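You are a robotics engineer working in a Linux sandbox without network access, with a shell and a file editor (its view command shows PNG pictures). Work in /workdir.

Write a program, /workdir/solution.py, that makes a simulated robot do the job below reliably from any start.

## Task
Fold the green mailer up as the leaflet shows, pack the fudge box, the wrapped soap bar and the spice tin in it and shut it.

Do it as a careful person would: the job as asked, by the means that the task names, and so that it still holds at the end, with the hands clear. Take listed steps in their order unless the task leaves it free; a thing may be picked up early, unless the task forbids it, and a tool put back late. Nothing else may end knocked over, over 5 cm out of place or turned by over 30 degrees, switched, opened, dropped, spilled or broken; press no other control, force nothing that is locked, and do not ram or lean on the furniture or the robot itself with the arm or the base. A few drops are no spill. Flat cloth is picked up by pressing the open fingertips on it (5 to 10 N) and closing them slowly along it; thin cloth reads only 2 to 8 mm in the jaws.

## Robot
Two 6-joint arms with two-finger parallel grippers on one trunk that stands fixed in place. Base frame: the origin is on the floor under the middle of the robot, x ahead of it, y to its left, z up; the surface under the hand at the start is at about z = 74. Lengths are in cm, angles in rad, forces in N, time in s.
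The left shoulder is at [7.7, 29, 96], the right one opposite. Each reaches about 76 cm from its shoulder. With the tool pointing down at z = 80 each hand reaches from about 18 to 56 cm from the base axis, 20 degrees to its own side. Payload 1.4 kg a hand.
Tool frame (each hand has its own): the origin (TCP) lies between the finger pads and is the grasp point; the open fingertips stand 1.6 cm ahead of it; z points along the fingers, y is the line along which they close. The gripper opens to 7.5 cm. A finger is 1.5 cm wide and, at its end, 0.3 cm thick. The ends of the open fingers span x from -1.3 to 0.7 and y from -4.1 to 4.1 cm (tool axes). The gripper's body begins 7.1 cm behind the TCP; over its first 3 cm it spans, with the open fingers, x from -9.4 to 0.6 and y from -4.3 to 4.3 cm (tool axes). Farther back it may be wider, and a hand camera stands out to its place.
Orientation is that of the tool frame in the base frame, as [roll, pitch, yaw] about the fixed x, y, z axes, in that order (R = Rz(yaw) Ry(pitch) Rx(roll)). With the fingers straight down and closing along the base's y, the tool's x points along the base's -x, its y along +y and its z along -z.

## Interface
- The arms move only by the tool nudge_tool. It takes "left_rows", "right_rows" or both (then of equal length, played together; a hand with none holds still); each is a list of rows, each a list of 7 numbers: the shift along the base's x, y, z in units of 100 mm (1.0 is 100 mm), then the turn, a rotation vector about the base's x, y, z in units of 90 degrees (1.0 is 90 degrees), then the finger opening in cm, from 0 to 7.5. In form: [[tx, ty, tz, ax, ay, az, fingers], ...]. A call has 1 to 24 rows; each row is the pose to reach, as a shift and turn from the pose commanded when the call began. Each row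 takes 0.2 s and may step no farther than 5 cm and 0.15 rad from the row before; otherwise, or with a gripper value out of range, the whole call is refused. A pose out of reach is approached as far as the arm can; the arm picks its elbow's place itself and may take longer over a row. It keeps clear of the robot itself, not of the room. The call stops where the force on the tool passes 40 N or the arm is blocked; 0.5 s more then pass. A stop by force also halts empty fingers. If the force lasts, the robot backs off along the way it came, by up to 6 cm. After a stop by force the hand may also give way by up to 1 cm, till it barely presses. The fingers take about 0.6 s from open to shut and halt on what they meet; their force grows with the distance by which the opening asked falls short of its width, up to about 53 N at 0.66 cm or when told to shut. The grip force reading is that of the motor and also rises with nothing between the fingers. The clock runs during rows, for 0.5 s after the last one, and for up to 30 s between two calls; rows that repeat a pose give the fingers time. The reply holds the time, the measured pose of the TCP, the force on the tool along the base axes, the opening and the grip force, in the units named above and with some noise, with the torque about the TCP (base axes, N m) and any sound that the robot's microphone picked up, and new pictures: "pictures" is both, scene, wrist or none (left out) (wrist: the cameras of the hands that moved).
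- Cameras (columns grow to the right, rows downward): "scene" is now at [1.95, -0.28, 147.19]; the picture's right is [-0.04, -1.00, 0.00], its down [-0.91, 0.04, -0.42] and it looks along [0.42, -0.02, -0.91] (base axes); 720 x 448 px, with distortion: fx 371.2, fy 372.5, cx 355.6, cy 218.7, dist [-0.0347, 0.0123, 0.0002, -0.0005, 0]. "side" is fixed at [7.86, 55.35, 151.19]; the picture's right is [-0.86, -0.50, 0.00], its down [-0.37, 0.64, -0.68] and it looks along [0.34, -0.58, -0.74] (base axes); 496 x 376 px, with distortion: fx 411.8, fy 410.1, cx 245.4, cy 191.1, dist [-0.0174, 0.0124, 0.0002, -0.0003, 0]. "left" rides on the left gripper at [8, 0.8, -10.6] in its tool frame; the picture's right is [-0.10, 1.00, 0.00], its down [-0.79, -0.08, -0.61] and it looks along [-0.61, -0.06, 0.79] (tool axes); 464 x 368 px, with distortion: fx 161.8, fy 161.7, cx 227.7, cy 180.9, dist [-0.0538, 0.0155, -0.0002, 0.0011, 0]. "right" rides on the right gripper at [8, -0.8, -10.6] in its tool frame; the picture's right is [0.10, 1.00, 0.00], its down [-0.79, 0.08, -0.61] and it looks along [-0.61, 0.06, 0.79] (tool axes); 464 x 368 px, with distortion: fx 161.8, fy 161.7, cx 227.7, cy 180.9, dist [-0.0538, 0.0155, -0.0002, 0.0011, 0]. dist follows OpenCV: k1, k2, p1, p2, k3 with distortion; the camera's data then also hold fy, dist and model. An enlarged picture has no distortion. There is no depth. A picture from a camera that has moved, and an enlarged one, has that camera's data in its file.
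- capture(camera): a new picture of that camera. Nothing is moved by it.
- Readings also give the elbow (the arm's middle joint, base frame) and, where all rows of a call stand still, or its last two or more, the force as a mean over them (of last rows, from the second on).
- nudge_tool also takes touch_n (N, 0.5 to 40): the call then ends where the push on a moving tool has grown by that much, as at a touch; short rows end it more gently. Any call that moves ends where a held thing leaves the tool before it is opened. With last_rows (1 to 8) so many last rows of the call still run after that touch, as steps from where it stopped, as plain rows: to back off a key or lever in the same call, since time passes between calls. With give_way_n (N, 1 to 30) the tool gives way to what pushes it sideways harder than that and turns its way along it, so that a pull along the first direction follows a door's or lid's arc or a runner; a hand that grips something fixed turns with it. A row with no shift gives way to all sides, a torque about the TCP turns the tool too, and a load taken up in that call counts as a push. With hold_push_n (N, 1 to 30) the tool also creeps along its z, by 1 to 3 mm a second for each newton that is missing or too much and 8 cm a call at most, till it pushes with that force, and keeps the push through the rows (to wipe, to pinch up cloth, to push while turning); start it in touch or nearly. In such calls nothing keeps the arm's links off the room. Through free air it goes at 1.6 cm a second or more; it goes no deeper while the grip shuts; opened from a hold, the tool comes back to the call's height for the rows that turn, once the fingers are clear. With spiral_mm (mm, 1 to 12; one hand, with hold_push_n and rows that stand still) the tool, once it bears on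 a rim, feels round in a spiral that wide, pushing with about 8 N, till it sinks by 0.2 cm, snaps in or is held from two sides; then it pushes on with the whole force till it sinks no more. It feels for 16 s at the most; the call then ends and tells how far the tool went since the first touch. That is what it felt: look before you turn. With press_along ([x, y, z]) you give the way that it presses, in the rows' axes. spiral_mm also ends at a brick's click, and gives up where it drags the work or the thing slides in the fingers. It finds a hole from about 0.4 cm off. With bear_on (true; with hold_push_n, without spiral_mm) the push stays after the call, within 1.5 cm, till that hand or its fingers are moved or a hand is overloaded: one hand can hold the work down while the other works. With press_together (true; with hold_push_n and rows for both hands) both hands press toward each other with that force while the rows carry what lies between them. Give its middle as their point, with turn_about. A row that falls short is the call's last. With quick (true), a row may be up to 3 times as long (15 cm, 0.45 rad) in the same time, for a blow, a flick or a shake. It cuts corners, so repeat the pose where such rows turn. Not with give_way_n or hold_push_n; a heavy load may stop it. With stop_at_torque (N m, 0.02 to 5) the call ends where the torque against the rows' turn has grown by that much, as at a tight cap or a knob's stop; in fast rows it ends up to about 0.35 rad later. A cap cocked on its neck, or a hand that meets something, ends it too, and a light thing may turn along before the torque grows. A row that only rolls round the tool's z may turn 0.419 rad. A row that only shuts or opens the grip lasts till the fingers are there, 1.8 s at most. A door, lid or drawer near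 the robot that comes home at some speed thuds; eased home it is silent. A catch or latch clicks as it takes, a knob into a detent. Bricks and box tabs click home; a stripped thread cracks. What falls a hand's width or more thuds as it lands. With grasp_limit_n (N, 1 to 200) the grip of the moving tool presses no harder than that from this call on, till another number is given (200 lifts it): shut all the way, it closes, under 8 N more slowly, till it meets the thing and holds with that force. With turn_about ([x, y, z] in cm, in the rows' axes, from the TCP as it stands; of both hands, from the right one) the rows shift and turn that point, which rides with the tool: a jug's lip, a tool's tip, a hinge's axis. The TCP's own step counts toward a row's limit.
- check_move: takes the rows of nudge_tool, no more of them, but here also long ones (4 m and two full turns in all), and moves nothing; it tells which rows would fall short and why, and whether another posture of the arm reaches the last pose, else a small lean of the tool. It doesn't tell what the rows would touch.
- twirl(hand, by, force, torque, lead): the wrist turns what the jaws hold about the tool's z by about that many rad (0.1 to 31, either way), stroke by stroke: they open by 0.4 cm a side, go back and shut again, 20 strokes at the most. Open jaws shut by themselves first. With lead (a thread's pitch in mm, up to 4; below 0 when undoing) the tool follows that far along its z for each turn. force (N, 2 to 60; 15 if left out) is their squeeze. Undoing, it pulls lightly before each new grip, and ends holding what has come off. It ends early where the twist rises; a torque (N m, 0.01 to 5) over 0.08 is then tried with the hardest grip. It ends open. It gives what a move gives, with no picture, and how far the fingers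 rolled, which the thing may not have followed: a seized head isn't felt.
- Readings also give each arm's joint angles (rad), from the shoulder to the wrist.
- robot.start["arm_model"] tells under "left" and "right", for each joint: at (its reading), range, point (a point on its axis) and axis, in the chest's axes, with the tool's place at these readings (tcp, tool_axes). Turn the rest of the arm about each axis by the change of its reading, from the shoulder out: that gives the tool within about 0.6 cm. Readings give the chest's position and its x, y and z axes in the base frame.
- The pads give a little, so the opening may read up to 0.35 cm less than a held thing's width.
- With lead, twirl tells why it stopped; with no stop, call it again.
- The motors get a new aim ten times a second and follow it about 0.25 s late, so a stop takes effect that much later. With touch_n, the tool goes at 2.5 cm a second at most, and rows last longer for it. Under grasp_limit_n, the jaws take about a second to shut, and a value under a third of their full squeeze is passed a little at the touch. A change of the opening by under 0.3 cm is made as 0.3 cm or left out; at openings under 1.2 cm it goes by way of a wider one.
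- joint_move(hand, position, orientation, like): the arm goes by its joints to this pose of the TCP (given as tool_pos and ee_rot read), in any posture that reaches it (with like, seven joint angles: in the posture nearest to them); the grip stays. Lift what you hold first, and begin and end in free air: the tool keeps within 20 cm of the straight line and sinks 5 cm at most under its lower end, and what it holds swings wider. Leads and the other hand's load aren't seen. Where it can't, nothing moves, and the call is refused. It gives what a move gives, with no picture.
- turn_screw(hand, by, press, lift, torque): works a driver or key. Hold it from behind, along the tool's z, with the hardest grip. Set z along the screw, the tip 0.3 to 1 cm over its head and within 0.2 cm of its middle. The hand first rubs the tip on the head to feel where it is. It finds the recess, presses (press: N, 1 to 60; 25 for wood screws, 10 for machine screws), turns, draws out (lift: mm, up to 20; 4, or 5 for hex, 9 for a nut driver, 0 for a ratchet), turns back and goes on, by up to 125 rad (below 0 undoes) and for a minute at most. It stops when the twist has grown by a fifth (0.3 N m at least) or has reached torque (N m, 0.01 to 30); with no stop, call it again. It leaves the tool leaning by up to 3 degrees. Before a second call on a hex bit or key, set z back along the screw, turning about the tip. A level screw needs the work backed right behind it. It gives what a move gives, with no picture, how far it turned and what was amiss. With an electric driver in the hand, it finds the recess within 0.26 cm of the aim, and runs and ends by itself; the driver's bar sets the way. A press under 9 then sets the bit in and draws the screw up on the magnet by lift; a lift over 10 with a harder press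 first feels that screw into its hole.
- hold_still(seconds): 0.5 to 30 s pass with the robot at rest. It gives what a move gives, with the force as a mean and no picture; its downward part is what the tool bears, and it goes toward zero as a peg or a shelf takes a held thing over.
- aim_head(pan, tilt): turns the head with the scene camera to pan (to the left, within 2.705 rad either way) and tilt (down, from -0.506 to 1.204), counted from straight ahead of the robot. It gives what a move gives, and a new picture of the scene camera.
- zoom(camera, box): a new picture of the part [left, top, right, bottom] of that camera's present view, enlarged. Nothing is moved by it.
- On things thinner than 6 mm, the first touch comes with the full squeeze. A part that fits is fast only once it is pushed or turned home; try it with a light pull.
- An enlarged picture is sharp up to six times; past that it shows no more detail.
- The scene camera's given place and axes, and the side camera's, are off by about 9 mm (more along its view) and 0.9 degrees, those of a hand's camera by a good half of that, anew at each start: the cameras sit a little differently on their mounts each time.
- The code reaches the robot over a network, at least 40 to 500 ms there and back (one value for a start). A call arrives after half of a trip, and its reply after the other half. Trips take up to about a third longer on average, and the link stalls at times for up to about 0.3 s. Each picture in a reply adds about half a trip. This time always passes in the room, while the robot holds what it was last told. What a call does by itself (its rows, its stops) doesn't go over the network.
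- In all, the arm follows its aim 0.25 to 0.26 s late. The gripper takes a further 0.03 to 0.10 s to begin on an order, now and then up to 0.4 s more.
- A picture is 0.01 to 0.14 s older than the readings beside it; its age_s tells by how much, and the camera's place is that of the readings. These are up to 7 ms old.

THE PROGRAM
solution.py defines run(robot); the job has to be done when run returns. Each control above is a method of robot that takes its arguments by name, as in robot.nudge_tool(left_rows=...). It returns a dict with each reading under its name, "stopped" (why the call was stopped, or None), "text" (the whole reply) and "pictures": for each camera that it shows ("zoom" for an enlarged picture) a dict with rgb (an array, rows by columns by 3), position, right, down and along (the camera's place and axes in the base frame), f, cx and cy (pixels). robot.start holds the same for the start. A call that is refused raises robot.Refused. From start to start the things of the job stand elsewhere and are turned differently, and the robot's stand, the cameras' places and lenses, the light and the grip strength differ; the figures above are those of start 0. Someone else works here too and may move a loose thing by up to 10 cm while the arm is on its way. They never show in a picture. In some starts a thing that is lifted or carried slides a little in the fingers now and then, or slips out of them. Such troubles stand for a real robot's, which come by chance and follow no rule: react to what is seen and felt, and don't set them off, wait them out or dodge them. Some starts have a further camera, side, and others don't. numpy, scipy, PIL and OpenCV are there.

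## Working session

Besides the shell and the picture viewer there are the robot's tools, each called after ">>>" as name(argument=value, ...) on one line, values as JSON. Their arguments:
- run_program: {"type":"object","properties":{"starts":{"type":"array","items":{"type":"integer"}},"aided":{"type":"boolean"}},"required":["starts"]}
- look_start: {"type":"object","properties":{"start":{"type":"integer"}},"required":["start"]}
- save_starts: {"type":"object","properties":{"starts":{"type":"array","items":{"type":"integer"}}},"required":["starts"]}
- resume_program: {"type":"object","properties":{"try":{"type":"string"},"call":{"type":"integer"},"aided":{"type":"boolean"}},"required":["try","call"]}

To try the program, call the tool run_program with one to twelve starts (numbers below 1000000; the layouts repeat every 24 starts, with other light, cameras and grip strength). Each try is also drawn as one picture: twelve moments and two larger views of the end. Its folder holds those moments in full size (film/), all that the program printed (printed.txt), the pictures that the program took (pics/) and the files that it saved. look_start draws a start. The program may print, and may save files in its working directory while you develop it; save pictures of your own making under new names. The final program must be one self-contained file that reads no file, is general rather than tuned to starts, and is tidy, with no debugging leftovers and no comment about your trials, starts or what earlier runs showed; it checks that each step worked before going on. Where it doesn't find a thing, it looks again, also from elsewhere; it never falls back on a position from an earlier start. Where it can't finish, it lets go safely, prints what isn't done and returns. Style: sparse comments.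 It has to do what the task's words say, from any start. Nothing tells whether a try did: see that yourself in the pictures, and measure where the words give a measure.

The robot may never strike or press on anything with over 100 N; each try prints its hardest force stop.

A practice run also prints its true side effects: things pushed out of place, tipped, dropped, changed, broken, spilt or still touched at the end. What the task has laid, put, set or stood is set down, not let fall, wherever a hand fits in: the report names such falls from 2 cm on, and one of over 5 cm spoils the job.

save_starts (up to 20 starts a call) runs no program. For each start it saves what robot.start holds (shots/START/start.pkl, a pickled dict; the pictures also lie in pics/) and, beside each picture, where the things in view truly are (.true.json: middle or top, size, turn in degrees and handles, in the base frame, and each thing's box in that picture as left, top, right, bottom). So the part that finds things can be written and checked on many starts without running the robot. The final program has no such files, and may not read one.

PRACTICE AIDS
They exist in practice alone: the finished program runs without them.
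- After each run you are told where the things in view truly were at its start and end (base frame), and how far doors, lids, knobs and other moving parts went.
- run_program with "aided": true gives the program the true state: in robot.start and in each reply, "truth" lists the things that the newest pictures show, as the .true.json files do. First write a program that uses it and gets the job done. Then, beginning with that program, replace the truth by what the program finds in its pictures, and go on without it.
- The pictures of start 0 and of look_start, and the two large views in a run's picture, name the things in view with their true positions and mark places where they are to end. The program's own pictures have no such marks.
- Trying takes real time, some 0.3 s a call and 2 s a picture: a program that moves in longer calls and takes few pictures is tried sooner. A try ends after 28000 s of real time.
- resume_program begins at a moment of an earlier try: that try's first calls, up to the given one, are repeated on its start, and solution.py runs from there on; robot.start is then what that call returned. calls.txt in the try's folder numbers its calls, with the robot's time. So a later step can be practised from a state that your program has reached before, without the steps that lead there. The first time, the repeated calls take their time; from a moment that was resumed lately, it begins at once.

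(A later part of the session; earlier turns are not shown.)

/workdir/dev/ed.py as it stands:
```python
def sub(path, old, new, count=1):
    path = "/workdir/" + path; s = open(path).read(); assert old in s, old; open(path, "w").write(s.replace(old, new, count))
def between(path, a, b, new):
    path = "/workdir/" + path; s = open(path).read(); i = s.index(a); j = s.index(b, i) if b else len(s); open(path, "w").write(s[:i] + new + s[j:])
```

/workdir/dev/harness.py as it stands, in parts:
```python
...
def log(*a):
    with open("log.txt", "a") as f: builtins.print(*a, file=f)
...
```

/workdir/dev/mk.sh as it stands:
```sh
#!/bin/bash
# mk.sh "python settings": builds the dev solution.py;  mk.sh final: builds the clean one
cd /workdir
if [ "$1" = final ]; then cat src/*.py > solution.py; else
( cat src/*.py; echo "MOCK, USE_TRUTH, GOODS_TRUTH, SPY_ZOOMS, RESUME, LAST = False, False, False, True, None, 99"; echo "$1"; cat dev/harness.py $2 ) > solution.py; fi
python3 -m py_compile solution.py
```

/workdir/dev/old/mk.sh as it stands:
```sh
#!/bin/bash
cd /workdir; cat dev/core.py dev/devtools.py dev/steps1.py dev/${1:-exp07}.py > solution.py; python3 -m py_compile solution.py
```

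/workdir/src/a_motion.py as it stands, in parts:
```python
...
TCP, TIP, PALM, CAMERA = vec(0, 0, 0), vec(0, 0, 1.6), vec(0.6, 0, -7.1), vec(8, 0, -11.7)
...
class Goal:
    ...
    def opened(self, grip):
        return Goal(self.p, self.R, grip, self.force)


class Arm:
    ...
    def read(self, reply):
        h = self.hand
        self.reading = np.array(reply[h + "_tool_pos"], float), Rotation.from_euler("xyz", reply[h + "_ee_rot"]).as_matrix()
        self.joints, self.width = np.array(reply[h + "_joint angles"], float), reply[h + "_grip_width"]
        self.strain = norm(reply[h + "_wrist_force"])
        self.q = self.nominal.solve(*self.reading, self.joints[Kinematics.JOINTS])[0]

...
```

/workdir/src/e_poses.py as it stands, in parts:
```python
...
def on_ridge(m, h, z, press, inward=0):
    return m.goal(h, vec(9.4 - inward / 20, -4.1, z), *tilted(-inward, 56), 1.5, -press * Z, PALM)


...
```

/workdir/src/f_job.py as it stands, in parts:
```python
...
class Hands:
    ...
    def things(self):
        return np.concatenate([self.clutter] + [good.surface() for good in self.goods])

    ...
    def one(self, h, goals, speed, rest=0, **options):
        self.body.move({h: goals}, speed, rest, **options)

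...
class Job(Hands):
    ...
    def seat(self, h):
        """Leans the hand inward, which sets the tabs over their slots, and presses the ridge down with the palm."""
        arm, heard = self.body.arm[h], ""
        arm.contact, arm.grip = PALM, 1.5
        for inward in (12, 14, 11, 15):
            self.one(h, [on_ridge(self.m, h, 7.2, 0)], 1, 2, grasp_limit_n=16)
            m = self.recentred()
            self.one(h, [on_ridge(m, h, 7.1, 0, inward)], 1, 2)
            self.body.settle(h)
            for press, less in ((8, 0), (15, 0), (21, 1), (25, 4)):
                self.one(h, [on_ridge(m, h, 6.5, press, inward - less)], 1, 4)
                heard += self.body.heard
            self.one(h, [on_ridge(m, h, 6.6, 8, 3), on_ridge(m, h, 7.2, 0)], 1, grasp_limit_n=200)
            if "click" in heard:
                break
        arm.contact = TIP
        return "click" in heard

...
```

```bash
cd /workdir; grep -E "^== 1[0-4]" runs/108_start312/log.txt;  sed -n '/^== 13/,/^== 14/p' runs/108_start312/log.txt | tail -24 | cut -c1-160;  sed -n '/^== 11/,/^== 13/p' runs/108_start314/log.txt | grep -E "==|click|RT=" | tail -14 | cut -c1-160; sed -n '/^== 13/,/^== 14/p' runs/108_start314/log.txt | grep -E "==|click|RT=" | cut -c1-160
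```

```text
== 11 roll_side ('right',) call 313 t 632
== 12 push_wing_back ('left',) call 360 t 723
== 13 roll_side ('left',) call 377 t 766
== 14 pack ('block', 5.4) call 411 t 830
 [390] l[7.9 2.1 3.4] d[0.2 1.  0.8] g4.6 | LT=11 LI=124
 [391] l[8.2 1.8 1.9] d[-0.   1.3  1.2] g3.8 | LI=136
  >>[392] stopped in row 2 (left hand): the held thing left the tool; the commanded pose is now the measured one
 [393] l[9.  2.  1.8] d[-0.1  1.1  0.6] g2.4 | LO=90 LT=31 LI=132
 [394] l[9.4 2.2 2. ] d[0.  0.9 0.4] g1.5 | LT=46 LI=126
  >>[395] stopped in row 1 (left hand): the held thing left the tool; the commanded pose is now the measured one
 [396] l[9.5 3.1 2.8] d[-0.1  0.4 -0. ] g1.5 | 
LOOK[397] (37.9,-0.8,-3) s0.94 left right front=88 back=88
 [398] l[9.6 3.5 2.9] d[ 0.1 -0.1 -0.1] g1.6 | box(38.2,-0.7,-4) LT=56 LI=122
 [399] l[9.7 3.5 2.9] d[ 0.  -0.1 -0. ] g1.6 | 
 [400] l[9.7 3.5 2.6] d[-0.  -0.1 -0.4] g1.6 | LT=63 LI=117
 [401] l[9.6 3.5 2.4] d[ 0.1 -0.  -0.2] g1.7 | LT=66 LI=114
 [402] l[9.5 3.3 2.2] d[0.1 0.1 0. ] g1.6 | LT=73 LI=107
  >>[403] heard: click, click
  >>[403] stopped in row 4 (left hand): the held thing left the tool; the commanded pose is now the measured one
 [404] l[9.5 3.1 1.9] d[0.1 0.4 0.3] g1.5 | LT=80 LI=100
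 [405] l[9.2 3.7 2.9] d[ 0.2 -0.3 -0.1] g1.4 | 
 [406] l[9.  3.6 2.9] d[ 0.4 -0.2 -0.1] g3.0 r[8.9 1.  1.1] d[0.1 1.8 0.9] g3.1 | box(38.0,-0.2,-6)
 [407] l[ 9.8 -3.5  6.9] d[-0.3 -0.1  1. ] g3.0 r[10.2 -3.   6.5] d[-0.6 -0.7  1.4] g3.0 | box(37.6,-0.7,-6) RT=86
 [408] | box(37.4,-1.0,-6)
LOOK[411] (37.4,-1.0,-6) s0.76 left right front=88 back=88
   filling 0
   filling 0
== 14 pack ('block', 5.4) call 411 t 830
 [335] r[8.8 4.1 2.4] d[ 0.8 -0.7 -0.2] g1.5 | RT=67
 [337] r[9.  3.6 3. ] d[ 0.4 -0.2 -0.2] g1.5 | box(40.6,6.2,2) back=85 RT=56
 [340] r[9.3 3.7 3.2] d[ 0.5 -0.2 -0.3] g1.6 | box(41.4,6.6,4) RT=59 RI=121
 [343] r[9.5 3.6 2.7] d[ 0.3 -0.1 -0.4] g1.7 | RT=61
 [344] r[9.4 3.5 2.6] d[ 0.3 -0.1 -0.3] g1.8 | RT=66 RI=114
 [345] r[9.6 3.4 2.3] d[ 0.1  0.1 -0. ] g1.7 | RT=70 RI=110
 [346] r[9.6 3.3 2.2] d[ 0.1  0.1 -0. ] g1.5 | RT=75 RI=105
 [348] r[9.1 3.7 2.9] d[ 0.3 -0.2 -0. ] g1.5 | box(40.7,6.4,7) RT=65 RI=108
 [354] r[9.6 3.4 2.5] d[ 0.   0.  -0.3] g1.6 | RT=74 RI=106
  >>[357] heard: click, click
 [357] r[9.9 3.3 2. ] d[-0.4  0.2  0.2] g1.5 | back=88 RT=80 RI=100
== 12 push_wing_back ('left',) call 364 t 857
 [376] r[ 9.6 -3.6  7.8] d[-0.1 -0.1  0.1] g3.0 | box(40.7,5.7,13) RT=78
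== 13 roll_side ('left',) call 378 t 901
== 13 roll_side ('left',) call 378 t 901
  >>[403] heard: click, click
== 14 pack ('block', 5.4) call 412 t 974
```

```bash
cd /workdir; cat > /tmp/o3.py <<'EOF'

_seat = Job.seat
def seat(self, h):
    ok = _seat(self, h)
    arm = self.body.arm[h]; arm.contact = PALM; m = self.m
    log("EXTRA")
    for grip, inward, press in ((2.2, 6, 18), (2.2, 6, 24), (2.2, 0, 24), (2.2, 12, 24), (1.5, 4, 24)):
        self.one(h, [on_ridge(m, h, 6.5, press, inward).opened(grip)], 1, 4); log("   ", grip, inward, press, arm.strain, self.body.robot.things[h + " top"]["now"])
    self.one(h, [on_ridge(m, h, 6.6, 8, 3), on_ridge(m, h, 7.2, 0)], 1); log(self.body.robot.things[h + " top"]["now"])
    arm.contact = TIP
    return ok
Job.seat = seat
EOF
dev/mk.sh "RESUME=('108_start312', 13); LAST=13" /tmp/o3.py
```

```text
(no output)
```

>>> resume_program(try="108_start312", call=377, aided=true)

```text
start 312: the program ran to its end; ended at 766 s after 1 calls; force stops 3, the hardest at 40 N; side effects: none; picture: runs/115_start312/film.png
truly, at the start (base frame, cm): green mailer middle [34.6, 8.0, 74.1], turned -55.0 degrees; fudge box middle [31.2, -31.0, 75.0], turned -99.0 degrees; green mailer inside top [34.9, 8.2, 74.3], turned -55.0 degrees; wrapped soap bar middle [42.9, -33.5, 75.0], turned -107.0 degrees; spice tin middle [35.6, 29.9, 75.0], turned -105.0 degrees; green mailer right front ear middle [34.5, -6.8, 74.1], turned to -0.0 degrees (shut 90.0, open 0.0); green mailer left outer wall middle [27.2, 18.5, 74.1], turned to -0.0 degrees (shut 90.0, open 0.0); green mailer front wall middle [27.5, 3.0, 74.1], turned to 0.0 degrees (shut 90.0, open 0.0); green mailer back wall middle [41.7, 13.0,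 74.1], turned to -0.0 degrees (shut 90.0, open 0.0); green mailer left front ear middle [20.7, 12.8, 74.1], turned to -0.0 degrees (shut 90.0, open 0.0); green mailer left back ear middle [34.7, 22.7, 74.1], turned to 0.0 degrees (shut 90.0, open 0.0); green mailer left wall top middle [25.2, 21.3, 74.1], turned to 0.0 degrees (shut 90.0, open 0.0); green mailer right wall top middle [44.0, -5.3, 74.1], turned to 0.0 degrees (shut 90.0, open 0.0); green mailer right outer wall middle [42.1, -2.6, 74.1], turned to -0.0 degrees (shut 90.0, open 0.0); green mailer left inner wall middle [23.3, 24.0, 74.1], turned to 0.0 degrees (shut 90.0, open 0.0); green mailer right inner wall middle [45.9, -8.0, 74.1], turned to 0.0 degrees (shut 90.0, open 0.0)
truly, at the end (base frame, cm): green mailer middle [37.7, -0.5, 74.1], turned -90.0 degrees; fudge box middle [31.2, -31.0, 75.0], turned -99.0 degrees; green mailer inside top [38.1, -0.5, 74.3], turned -90.0 degrees; wrapped soap bar middle [42.9, -33.5, 75.0], turned -107.0 degrees; spice tin middle [35.6, 29.9, 75.0], turned -105.0 degrees; green mailer left inner wall middle [37.8, 16.4, 80.6], turned to 26.3 degrees (shut 90.0, open 0.0); green mailer left wall top middle [37.8, 14.7, 77.7], turned to 1.4 degrees (shut 90.0, open 0.0); green mailer right lid wing middle [43.8, -11.4, 85.8], turned to 0.1 degrees (shut 90.0, open 0.0); green mailer left lid wing middle [44.1, 10.5, 85.8], turned to -2.9 degrees (shut 90.0, open 0.0); green mailer right wall top middle [37.7, -10.0, 80.3], turned to 87.8 degrees (shut 90.0, open 0.0); green mailer left outer wall middle [37.8, 11.9, 75.9], turned to 33.8 degrees (shut 90.0, open 0.0); green mailer right front ear middle [34.4, -10.0, 77.2], turned to 89.5 degrees (shut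 90.0, open 0.0); green mailer left front ear middle [34.5, 9.1, 77.2], turned to 89.7 degrees (shut 90.0, open 0.0); green mailer right outer wall middle [37.7, -10.3, 77.2], turned to 89.5 degrees (shut 90.0, open 0.0); green mailer right inner wall middle [37.7, -9.6, 77.3], turned to 91.5 degrees (shut 90.0, open 0.0); green mailer left back ear middle [41.0, 9.3, 77.2], turned to 82.7 degrees (shut 90.0, open 0.0)
truly, parts that move: green mailer right front ear turns from 90 (shut) to 0 (open) degrees: -0 at the start, -67.6 to 172 on the way, 89.5 at the end; green mailer left outer wall turns from 90 (shut) to 0 (open) degrees: -0 at the start, -6.5 to 92 on the way, 33.8 at the end; green mailer front wall turns from 90 (shut) to 0 (open) degrees: 0 at the start, 0 to 158.9 on the way, 87.8 at the end; green mailer back wall turns from 90 (shut) to 0 (open) degrees: -0 at the start, -0 to 146.6 on the way, 87.9 at the end; green mailer left front ear turns from 90 (shut) to 0 (open) degrees: -0 at the start, -67.6 to 172 on the way, 89.7 at the end; green mailer left back ear turns from 90 (shut) to 0 (open) degrees: 0 at the start, -21.1 to 156.6 on the way, 82.7 at the end; green mailer left wall top turns from 90 (shut) to 0 (open) degrees: 0 at the start, -2.4 to 5.8 on the way, 1.4 at the end; green mailer right wall top turns from 90 (shut) to 0 (open) degrees: 0 at the start, -2.1 to 89.6 on the way, 87.8 at the end
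until here
steps  t 766
```

```bash
cd /workdir; d=$(ls -d runs/* | tail -1); cut -c1-200 $d/log.txt | tail -38
```

```text
   filling 0
PRINT until here
PRINT steps  t 766
```

```bash
cd /workdir; dev/mk.sh "RESUME=('108_start312', 11, 13); LAST=11" /tmp/o3.py
```

```text
(no output)
```

>>> resume_program(try="108_start312", call=377, aided=true)

```text
start 312: the program ran to its end; ended at 839 s after 41 calls; force stops 0; side effects: none; picture: runs/116_start312/film.png
truly, at the start (base frame, cm): green mailer middle [34.6, 8.0, 74.1], turned -55.0 degrees; fudge box middle [31.2, -31.0, 75.0], turned -99.0 degrees; green mailer inside top [34.9, 8.2, 74.3], turned -55.0 degrees; wrapped soap bar middle [42.9, -33.5, 75.0], turned -107.0 degrees; spice tin middle [35.6, 29.9, 75.0], turned -105.0 degrees; green mailer right front ear middle [34.5, -6.8, 74.1], turned to -0.0 degrees (shut 90.0, open 0.0); green mailer left outer wall middle [27.2, 18.5, 74.1], turned to -0.0 degrees (shut 90.0, open 0.0); green mailer front wall middle [27.5, 3.0, 74.1], turned to 0.0 degrees (shut 90.0, open 0.0); green mailer back wall middle [41.7, 13.0, 74.1], turned to -0.0 degrees (shut 90.0, open 0.0); green mailer left front ear middle [20.7, 12.8, 74.1], turned to -0.0 degrees (shut 90.0, open 0.0); green mailer left back ear middle [34.7, 22.7, 74.1], turned to 0.0 degrees (shut 90.0, open 0.0); green mailer left wall top middle [25.2, 21.3, 74.1], turned to 0.0 degrees (shut 90.0, open 0.0); green mailer right wall top middle [44.0, -5.3, 74.1], turned to 0.0 degrees (shut 90.0, open 0.0); green mailer right outer wall middle [42.1, -2.6, 74.1], turned to -0.0 degrees (shut 90.0, open 0.0); green mailer left inner wall middle [23.3, 24.0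, 74.1], turned to 0.0 degrees (shut 90.0, open 0.0); green mailer right inner wall middle [45.9, -8.0, 74.1], turned to 0.0 degrees (shut 90.0, open 0.0)
truly, at the end (base frame, cm): green mailer middle [38.1, -1.2, 74.1], turned -95.0 degrees; fudge box middle [31.2, -31.0, 75.0], turned -99.0 degrees; green mailer inside top [38.5, -1.2, 74.3], turned -95.0 degrees; wrapped soap bar middle [42.9, -33.5, 75.0], turned -107.0 degrees; spice tin middle [35.6, 29.9, 75.0], turned -105.0 degrees; green mailer right lid wing middle [42.9, -12.6, 85.8], turned to 0.1 degrees (shut 90.0, open 0.0); green mailer right wall top middle [37.2, -10.7, 80.3], turned to 86.4 degrees (shut 90.0, open 0.0); green mailer right outer wall middle [37.2, -11.0, 77.2], turned to 89.5 degrees (shut 90.0, open 0.0); green mailer right inner wall middle [37.2, -10.3, 77.3], turned to 92.9 degrees (shut 90.0, open 0.0); green mailer left lid wing middle [45.1, 9.2, 85.8], turned to -2.9 degrees (shut 90.0, open 0.0); green mailer left wall top middle [39.0, 8.3, 80.2], turned to 93.1 degrees (shut 90.0, open 0.0); green mailer left front ear middle [35.8, 8.6, 77.1], turned to 89.5 degrees (shut 90.0, open 0.0); green mailer left outer wall middle [39.0, 8.6, 77.2], turned to 89.6 degrees (shut 90.0, open 0.0); green mailer left inner wall middle [38.9, 7.9, 77.2], turned to 86.3 degrees (shut 90.0, open 0.0); green mailer left back ear middle [42.1, 8.0, 77.1], turned to 89.5 degrees (shut 90.0, open 0.0); green mailer tuck flap middle [44.2, -1.8, 93.9], turned to -0.8 degrees (shut 90.0, open 0.0)
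truly, parts that move: green mailer right front ear turns from 90 (shut) to 0 (open) degrees: -0 at the start, -0 to 89.5 on the way, 89.5 at the end; green mailer left outer wall turns from 90 (shut) to 0 (open) degrees: -0 at the start, -0 to 90.5 on the way, 89.6 at the end; green mailer front wall turns from 90 (shut) to 0 (open) degrees: 0 at the start, 0 to 89.2 on the way, 89.2 at the end; green mailer back wall turns from 90 (shut) to 0 (open) degrees: -0 at the start, -0 to 89.1 on the way, 89.1 at the end; green mailer left front ear turns from 90 (shut) to 0 (open) degrees: -0 at the start, -0 to 90.2 on the way, 89.5 at the end; green mailer left back ear turns from 90 (shut) to 0 (open) degrees: 0 at the start, 0 to 90.1 on the way, 89.5 at the end; green mailer left wall top turns from 90 (shut) to 0 (open) degrees: 0 at the start, 0 to 94.9 on the way, 93.1 at the end; green mailer right wall top turns from 90 (shut) to 0 (open) degrees: 0 at the start, 0 to 87.9 on the way, 86.4 at the end
until here
steps 11 t 839
```

```bash
cd /workdir; d=$(ls -d runs/* | tail -1); cut -c1-200 $d/log.txt | tail -34
```

```text
 [392] l[8.3 1.7 1.8] d[-0.1  1.4  1.3] g3.8 | box(38.3,-0.9,-2) LO=89 LI=134
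  >>[393] stopped in row 2 (left hand): the held thing left the tool; the commanded pose is now the measured one
 [394] l[9.  1.8 1.7] d[-0.2  1.3  0.7] g2.4 | LT=31
  >>[395] stopped in row 2 (left hand): the held thing left the tool; the commanded pose is now the measured one
 [396] l[9.6 2.1 1.9] d[-0.1  1.   0.5] g1.4 | LT=49 LI=124
 [397] l[9.6 2.9 2.8] d[-0.2  0.5 -0. ] g1.4 | 
LOOK[398] (38.1,-0.9,-3) s0.94 left right front=88 back=88
 [399] l[9.6 3.4 2.9] d[ 0.1  0.1 -0.1] g1.6 | box(38.4,-0.9,-4) LT=57
 [400] l[9.7 3.4 2.6] d[ 0.   0.1 -0.4] g1.6 | LT=61 LI=118
 [401] l[9.6 3.3 2.4] d[ 0.1  0.1 -0.2] g1.6 | LT=67 LI=113
  >>[402] stopped in row 5 (left hand): the held thing left the tool; the commanded pose is now the measured one
  >>[403] heard: click, click
 [403] l[9.4 3.2 2.1] d[0.3 0.2 0.1] g1.5 F26 | LT=80 LI=101
 [404] l[9.5 3.  2. ] d[0.1 0.4 0.2] g1.4 F25 | 
 [405] l[9.2 3.7 2.9] d[ 0.2 -0.2 -0.1] g1.4 | 
EXTRA
 [406] l[9.  3.2 1.8] d[0.5 0.2 0.3] g2.1 F25 | LT=94 LI=86
    2.2 6 18 24.94694370058184 94.2
 [407] l[9.1 2.9 1.3] d[0.5 0.6 0.9] g2.1 F27 | 
    2.2 6 24 27.2288449993752 94.2
 [408] l[8.8 2.9 1.7] d[0.6 0.5 0.4] g2.1 | 
    2.2 0 24 23.676570697632712 94.9
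 [409] l[9.5 3.  1.4] d[0.2 0.4 0.8] g2.1 F29 | 
    2.2 12 24 29.049784852903816 94.7
  >>[410] stopped in row 4 (left hand): the held thing left the tool; the commanded pose is now the measured one
 [411] l[9.2 2.9 1.7] d[0.3 0.5 0.5] g1.6 | 
    1.5 4 24 21.554349909009087 94.2
 [412] l[9.2 3.4 2.7] d[0.2 0.1 0.2] g1.6 | 
93.1
 [413] l[9.  3.3 2.7] d[0.4 0.1 0.1] g3.0 r[9.  0.8 1.1] d[-0.1  1.8  0.9] g3.0 | box(37.9,-0.4,-5)
 [414] l[ 9.7 -3.7  7. ] d[-0.2  0.   0.9] g3.0 r[10.4 -3.1  6.8] d[-0.8 -0.6  1.1] g3.0 | box(37.7,-0.8,-6)
LOOK[418] (37.6,-1.0,-5) s0.75 left right front=88 back=88
PRINT until here
PRINT steps 11 t 839
```

```bash
cd /workdir; cat > /tmp/e.py <<'EOF'
exec(open('/workdir/dev/ed.py').read())
F='src/f_job.py'
sub(F, """            for press, less in ((8, 0), (15, 0), (21, 1), (25, 4)):
                self.one(h, [on_ridge(m, h, 6.5, press, inward - less)], 1, 4)
""", """            for press, less, grip in ((8, 0, 1.5), (15, 0, 1.5), (21, 1, 1.5), (25, 4, 1.5), (20, 6, 2.2)):
                self.one(h, [on_ridge(m, h, 6.5, press, inward - less).opened(grip)], 1, 4)
""")
sub(F, "self.one(h, [on_ridge(m, h, 6.6, 8, 3), on_ridge(m, h, 7.2, 0)], 1, grasp_limit_n=200)", "self.one(h, [on_ridge(m, h, *args).opened(2.2) for args in ((6.6, 8, 3), (7.2, 0))], 1, grasp_limit_n=200)")
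EOF
python3 /tmp/e.py; dev/mk.sh ""; python3 dev/mock.py 9 2>&1 | tail -3; cat src/c_watch.py src/d_eyes.py
```

```text
   13 roll_side: arms gap -2.2
   19 bend_wing: arms gap -3.0
   cpu 25
# ---------------------------------------------------------------- following the folds

LEAST, MOST = np.array([{"base": (0, 30), "front": (-5, 125), "back": (-5, 125), "lid": (-30, 95), "flap": (-20, 140),
                         "outer": (-5, 94), "top": (-5, 95), "inner": (-10, 150), "ear": (-85, 130),
                         "wing": (-40, 130)}[name.split()[-1]] for name in NAMES]).T
LINKED = [{"base": 1, "back": 1}, {"base": 1, "back": 1, "front": -1}, {"back": 1, "lid": -1}, {"lid": 1, "flap": -1},
          *({h + " outer": 1, h + " inner": -1} for h in HANDS)]


class Watch:
    """Fits the mailer's place and folds to a picture, by its green area and by the edges of its panels."""
    WAYS = 16

    def __init__(self, view, expected, changed):
        self.view, self.usual = view, expected.state
        self.doubt = np.r_[1.5, 1.5, 6, [25 if name in changed else 4 for name in NAMES]]
        self.fixed = [h + " top" for h in HANDS]
        for h in expected.latched:
            if h + " outer" not in changed:
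                self.fixed += [f"{h} {part}" for part in SIDE_PARTS] + ["base", "front", "back"]
        self.doubt[[3 + NAMES.index(name) for name in self.fixed]] = 0.2 if len(self.fixed) > 2 else 3
        logs, shown = np.log(view.image + 5), view.hidden == 0
        green = np.clip(logs[..., 1] - logs[..., 0], -0.1, 0.5)
        small = cv2.resize(np.clip((green - 0.1) * 6, -1, 1) * shown, None, fx=0.5, fy=0.5, interpolation=cv2.INTER_AREA)
        self.green = np.dstack([np.maximum(small, 0), np.minimum(small, 0)])
        self.scale = view.focus[0] / norm(expected.origin - view.pose[0])
        slopes = [[cv2.Sobel(image, cv2.CV_32F, *order) / 8 for order in ((1, 0), (0, 1))] for image in (green, logs[..., 1])]
        self.marks = np.zeros((2, self.WAYS, *shown.shape), np.float32)
        for k in range(self.WAYS):
            c, s = map(float, cos_sin(360 * k / self.WAYS))
            fall, step = (-(dx * c + dy * s) for dx, dy in slopes)
            fall, step = (np.maximum(across - 0.6 * np.abs(dy * c - dx * s), 0) for across, (dx, dy) in zip((fall, np.abs(step)), slopes))
            for kind, strength in enumerate((fall / 0.06 + step / 0.2, fall / 0.06 + step / 0.06)):
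                self.marks[kind, k] = (strength ** 2 / (1 + strength ** 2) - 0.2) * shown
        self.marks[..., [0, -1], :] = self.marks[..., [0, -1]] = 0
        self.spread = np.array([[cv2.dilate(mark, np.ones((3, 3))) for mark in kind] for kind in self.marks])

    def outline(self, states):
        """The edges' samples in the picture: their pixels, outward ways, and lengths so far as they are in sight."""
        T = placements(states).astype(np.float32)
        R, origin = T[..., :3, :3], T[..., None, :3, 3]
        eye = (self.view.pose[0].astype(np.float32) - origin) @ R
        facing = np.sign(eye[:, EDGE_PANEL, 0, 2:])
        points = carried(T[:, EDGE_PANEL], EDGE_POINT + facing * Z * CARD / 2).astype(np.float32)
        at = self.view.pixels(points)
        way = self.view.pixels(points + (R[:, EDGE_PANEL] @ EDGE_ALONG[..., None])[..., 0]) - at
        length = norm(way, axis=-1) + 1e-6
        local = (points[:, None] - origin) @ R
        share = local[..., 2] / (local[..., 2] - eye[..., 2] + 1e-4)
        crossed = panel_at(local[..., :2] + share[..., None] * (eye[..., :2] - local[..., :2]))
        seen = ~((share > 0.004) & (crossed == np.arange(len(NAMES))[:, None])).any(1)
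        folded = np.clip(np.abs(states[:, 3 + EDGE_CREASE]) / 30 - 0.2, 0, 1)
        broadside = np.clip(0.4 + 7 * np.abs(eye[..., 0, 2]) / norm(eye[..., 0, :], axis=-1), 0, 1)[:, EDGE_PANEL]
        weight = seen * broadside * length / self.scale * np.where(EDGE_KIND == "crease", 0.4 * folded, 1)
        return at, way[..., ::-1] * (-1, 1) * facing / length[..., None], weight

    def marks_at(self, marks, pixels, out):
        ways = np.round(np.arctan2(out[..., 1], out[..., 0]) * self.WAYS / (2 * np.pi)).astype(int) % self.WAYS
        return marks[((EDGE_KIND == "crease") * 1, ways, *self.view.cells(pixels))]

    def scores(self, states):
        at, out, weight = self.outline(states)
        T = placements(states)
        corners = [carried(T[:, i, None], np.c_[outline, np.zeros(len(outline))]) for i, outline in enumerate(OUTLINES)]
        polygons = [np.round(self.view.pixels(c) * 4 - 2).astype(np.int32) for c in corners]
        areas = []
        for rings in zip(*polygons):
            cover = np.zeros(self.green.shape, np.float32)
            for name, ring in zip(NAMES, rings):
                cv2.fillPoly(cover, [ring], (1, name not in ("base", "back")), shift=3)
            areas.append(np.vdot(cover, self.green) * 4 / self.scale ** 2)
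        sunk = np.maximum(TABLE - 0.3 - np.concatenate(corners, 1)[..., 2].min(1), 0)
        return ((self.marks_at(self.spread, at, out) * weight).sum(1) + 0.7 * np.array(areas) - 5 * sunk ** 2
                - 1.2 * np.log1p(((states - self.usual) / self.doubt) ** 2).sum(1))

    def scanned(self, state, folds):
        way = np.r_[0, 0, 0, [folds.get(name, 0) for name in NAMES]]
        step = 1.5 if {"base", "back", "lid"} & set(folds) else 3
        states = state + way * step * np.arange(-80, 81)[:, None]
        states = states[((states[:, 3:] >= LEAST) & (states[:, 3:] <= MOST)).all(1)]
        return states[np.argmax(self.scores(states))]

    def refined(self, state, reaches):
        for reach in reaches:
            at, out, weight = self.outline(state + np.r_[np.zeros((1, len(state))), np.diag(self.doubt) / 100])
            steps = np.arange(-reach, reach + 0.1, 0.5)[:, None]
            marks = self.marks_at(self.marks, at[0] + steps[..., None] * out[0], out[0])
            likely = np.exp(7 * marks - 2 * (steps / reach) ** 2)
            near = np.abs(steps - steps[likely.argmax(0), 0]) < 2.1
            offsets = (steps * likely * near).sum(0) / (likely * near).sum(0)
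            weight = weight[0] * np.maximum(marks.max(0), 0)
            slopes, off = ((at[1:] - at[0]) * out[0]).sum(-1) * 100, (state - self.usual) / self.doubt
            change = np.zeros(len(state))
            for width in (reach, reach / 2, reach / 3):
                trust, pull = weight / (1 + ((offsets - change @ slopes) / width) ** 2), 6 / (1 + (off + change) ** 2)
                change = np.linalg.solve(slopes * trust @ slopes.T + np.diag(pull + reach), slopes * trust @ offsets - pull * off)
            state = state + change * self.doubt
            state[3:] = np.clip(state[3:], LEAST, MOST)
        return state

    def fitted(self, state):
        state = np.r_[state[:3], np.clip(state[3:], LEAST, MOST)]
        moves = [folds for folds in [{name: 1} for name in NAMES] + LINKED if not set(folds) & set(self.fixed)]
        for folds in moves:
            if any(self.doubt[3 + NAMES.index(name)] > 10 for name in folds):
                state = self.scanned(state, folds)
        state = self.refined(state, (14, 10, 7, 5, 4))
        for folds in moves:
            state = self.scanned(state, folds)
        return self.refined(state, (7, 5, 4, 3, 3))

    def support(self, state):
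        """How much of the cut edges that should be in sight is there."""
        at, out, weight = self.outline(state[None])
        weight = weight * self.view.shows(at) * (EDGE_KIND != "crease")
        return (weight * (self.marks_at(self.spread, at, out) > 0.3)).sum() / (weight.sum() + 5)


def lid_from_side(view, mailer):
    """From the head, a lid ajar looks much like a shut one; from the side it doesn't."""
    states = np.array([mailer.folded({"lid": lid, "flap": flap}).state for lid in range(10, 93, 2) for flap in range(25, 125, 9)])
    return Mailer(states[np.argmax(Watch(view, mailer, ("lid", "flap")).scores(states))])


def follow(view, guesses, changed):
    """The mailer that fits the picture best, sought from these guesses, and the support that it has."""
    watch, starts = Watch(view, guesses[0], changed), []
    for guess in guesses + [locate(view, guess, range(-12, 13, 4))[1] for guess in guesses]:
        if all(np.abs((guess.state - other) / np.r_[1, 1, 3, [8] * len(NAMES)]).max() > 1 for other in starts):
            starts.append(guess.state)
    found = np.array([watch.fitted(state) for state in starts])
    best = Mailer(found[np.argmax(watch.scores(found))])
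    for h in best.latched:
        best = best.folded({f"{h} {part}": 89.5 for part in SIDE_PARTS} | {"base": 0, "front": 88.5, "back": 88.5})
    return best, watch.support(best.state)


# ---------------------------------------------------------------- the cameras

def camera_pose(picture):
    axes = np.stack([picture["right"], picture["down"], picture["along"]], 1)
    return np.array(picture["position"], float), Rotation.from_matrix(axes).as_matrix()


def change_between(pose, other):
    return np.r_[(other[0] - pose[0]) @ pose[1], rotvec(pose[1].T @ other[1])]


class Eyes:
    """The cameras. The flat blank serves as a gauge for how they and the arms truly sit."""
    HEAD_DOUBT, HAND_DOUBT = np.repeat([1, 0.016], 3), np.repeat([1, 0.1], 3)

    def __init__(self, body):
        self.body, self.robot, self.fix = body, body.robot, np.zeros(6)
        self.told = {h: change_between(body.arm[h].reading, camera_pose(self.robot.start["pictures"][h])) for h in HANDS}
        self.mount = dict(self.told)

    def balls(self):
        """What the robot hides with its arms and its chest."""
        chest = np.linspace((7.8, -33, 100), (7.8, 33, 100), 23), np.full(23, 4.8)
        centres, radii = map(np.concatenate, zip(chest, *(arm.kin.spheres(arm.q, arm.width) for arm in self.body.arm.values())))
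        return centres, radii * 1.15 + 0.4

    def survey(self, pan=0.0, tilt=1.12):
        picture = self.robot.aim_head(pan=pan, tilt=tilt)["pictures"]["scene"]
        self.head = camera_pose(picture)
        self.wide = View(picture, nudged(self.head, self.fix), self.balls())
        return self.wide

    def close_up(self, points, margin=3):
        pixels = self.wide.pixels(np.concatenate([points + margin * (X + Y), points - margin * (X + Y)]))
        box = np.r_[np.clip(pixels.min(0), 0, self.wide.size - 60), np.clip(pixels.max(0), 60, self.wide.size)]
        picture = self.robot.zoom(camera="scene", box=[int(v) for v in box])["pictures"]["zoom"]
        return View(picture, nudged(camera_pose(picture), self.fix), self.balls())

    def wrist(self, h):
        picture, arm = self.robot.capture(camera=h)["pictures"][h], self.body.arm[h]
        p, R = camera_pose(picture)
        tool = R @ turned(self.told[h][3:]).T
        arm.q = arm.nominal.solve(p - tool @ self.told[h][:3], tool, arm.q)[0]
        return View(picture, nudged(arm.kin.pose(arm.q), self.mount[h]), self.balls())

    def gauge_head(self, blank):
        view = self.close_up(blank.surface(), 4)
        found = view.resect(blank, view.pose, (25, 15, 8, 4, 3, 3), self.HEAD_DOUBT * 2)
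        if found is None:
            raise Stuck("the mailer doesn't look like a flat blank")
        (p, R), turn = found[0], -np.degrees(rotvec(found[0][1] @ self.head[1].T)[2])
        self.fix = change_between(self.head, (blank.origin + rot(Z, turn) @ (p - blank.origin), rot(Z, turn) @ R))
        return blank.at(blank.x, blank.y, blank.turn + turn)

    def sight(self, h, blank):
        view = self.wrist(h)
        found = view.resect(blank, view.pose, (25, 25, 15, 15, 8, 4, 3, 3), self.HAND_DOUBT)
        return [(self.body.arm[h].q, *found)] if found else []

    def gauge_arm(self, h, sights):
        """The joints' offsets, the shift and tilt of the arm's foot, and the camera's seat that explain the sights."""
        doubt, usual = np.repeat([0.04, 2, 0.007, 0.5, 0.008], [6, 3, 2, 3, 3]), np.eye(17)[10] * -0.017

        def model(c):
            seat = change_between((TCP, np.eye(3)), nudged(nudged((TCP, np.eye(3)), self.told[h]), c[11:]))
            return self.body.arm[h].nominal.corrected(c[:6], c[6:9], c[9:11]), seat

        def misses(c):
            kin, seat = model(c)
            seen = [weight @ change_between(pose, nudged(kin.pose(q), seat)) for q, pose, weight in sights]
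            return np.concatenate(seen + [(c - usual) / doubt])

        return model(least_squares(misses, usual, loss="soft_l1", f_scale=2, x_scale=doubt).x)

    def gauge_arms(self, blank, sights):
        """Fits both arms, then shifts everything so that the readings are right on the whole."""
        errors = []
        for h, arm in self.body.arm.items():
            arm.kin, self.mount[h] = self.gauge_arm(h, sights[h])
            errors += [arm.kin.pose(q)[0] - arm.nominal.pose(q)[0] for q, _, _ in sights[h]]
        shift = -np.mean(errors, 0) * (X + Y)
        for arm in self.body.arm.values():
            arm.kin = arm.kin.corrected(0, shift, (0, 0))
        self.fix[:3] += shift @ self.head[1]
        return blank.at(blank.x + shift[0], blank.y + shift[1], blank.turn)

    def mailer(self, guesses, changed):
        """Looks where the mailer should be, and then over the whole table."""
        for attempt in range(3):
            self.near = self.close_up(np.concatenate([m.surface() for m in guesses]), 5)
            found, support = follow(self.near, guesses, changed)
            if support > 0.6 - 0.07 * attempt:
                return found
            wide = self.survey()
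            guesses = [locate(wide, m, range(-90, 91, 5))[1] for m in guesses[:2] + [found]]
            changed = NAMES if attempt else changed
        raise Stuck("the mailer isn't seen standing on its base")

    def goods(self, kinds, places):
        """Looks at each part of the table under its own exposure, and then from the hands, till all goods are plain to see."""
        candidates, found = [], []
        for source in (-33, 33, 0, *HANDS):
            outlines = Outlines(self.wrist(source) if source in HANDS else self.close_up(vec((40, source, TABLE + 1)), 22))
            candidates += [good for kind in sorted(set(kinds)) for good in outlines.candidates(kind, places)]
            missing, found = list(kinds), []
            for good in sorted(candidates, key=lambda good: -good.support):
                if good.kind in missing and not any(map(good.overlaps, found)):
                    missing.remove(good.kind)
                    found.append(good)
            if not missing and found[-1].support > 0.48:
                break
        return found
```

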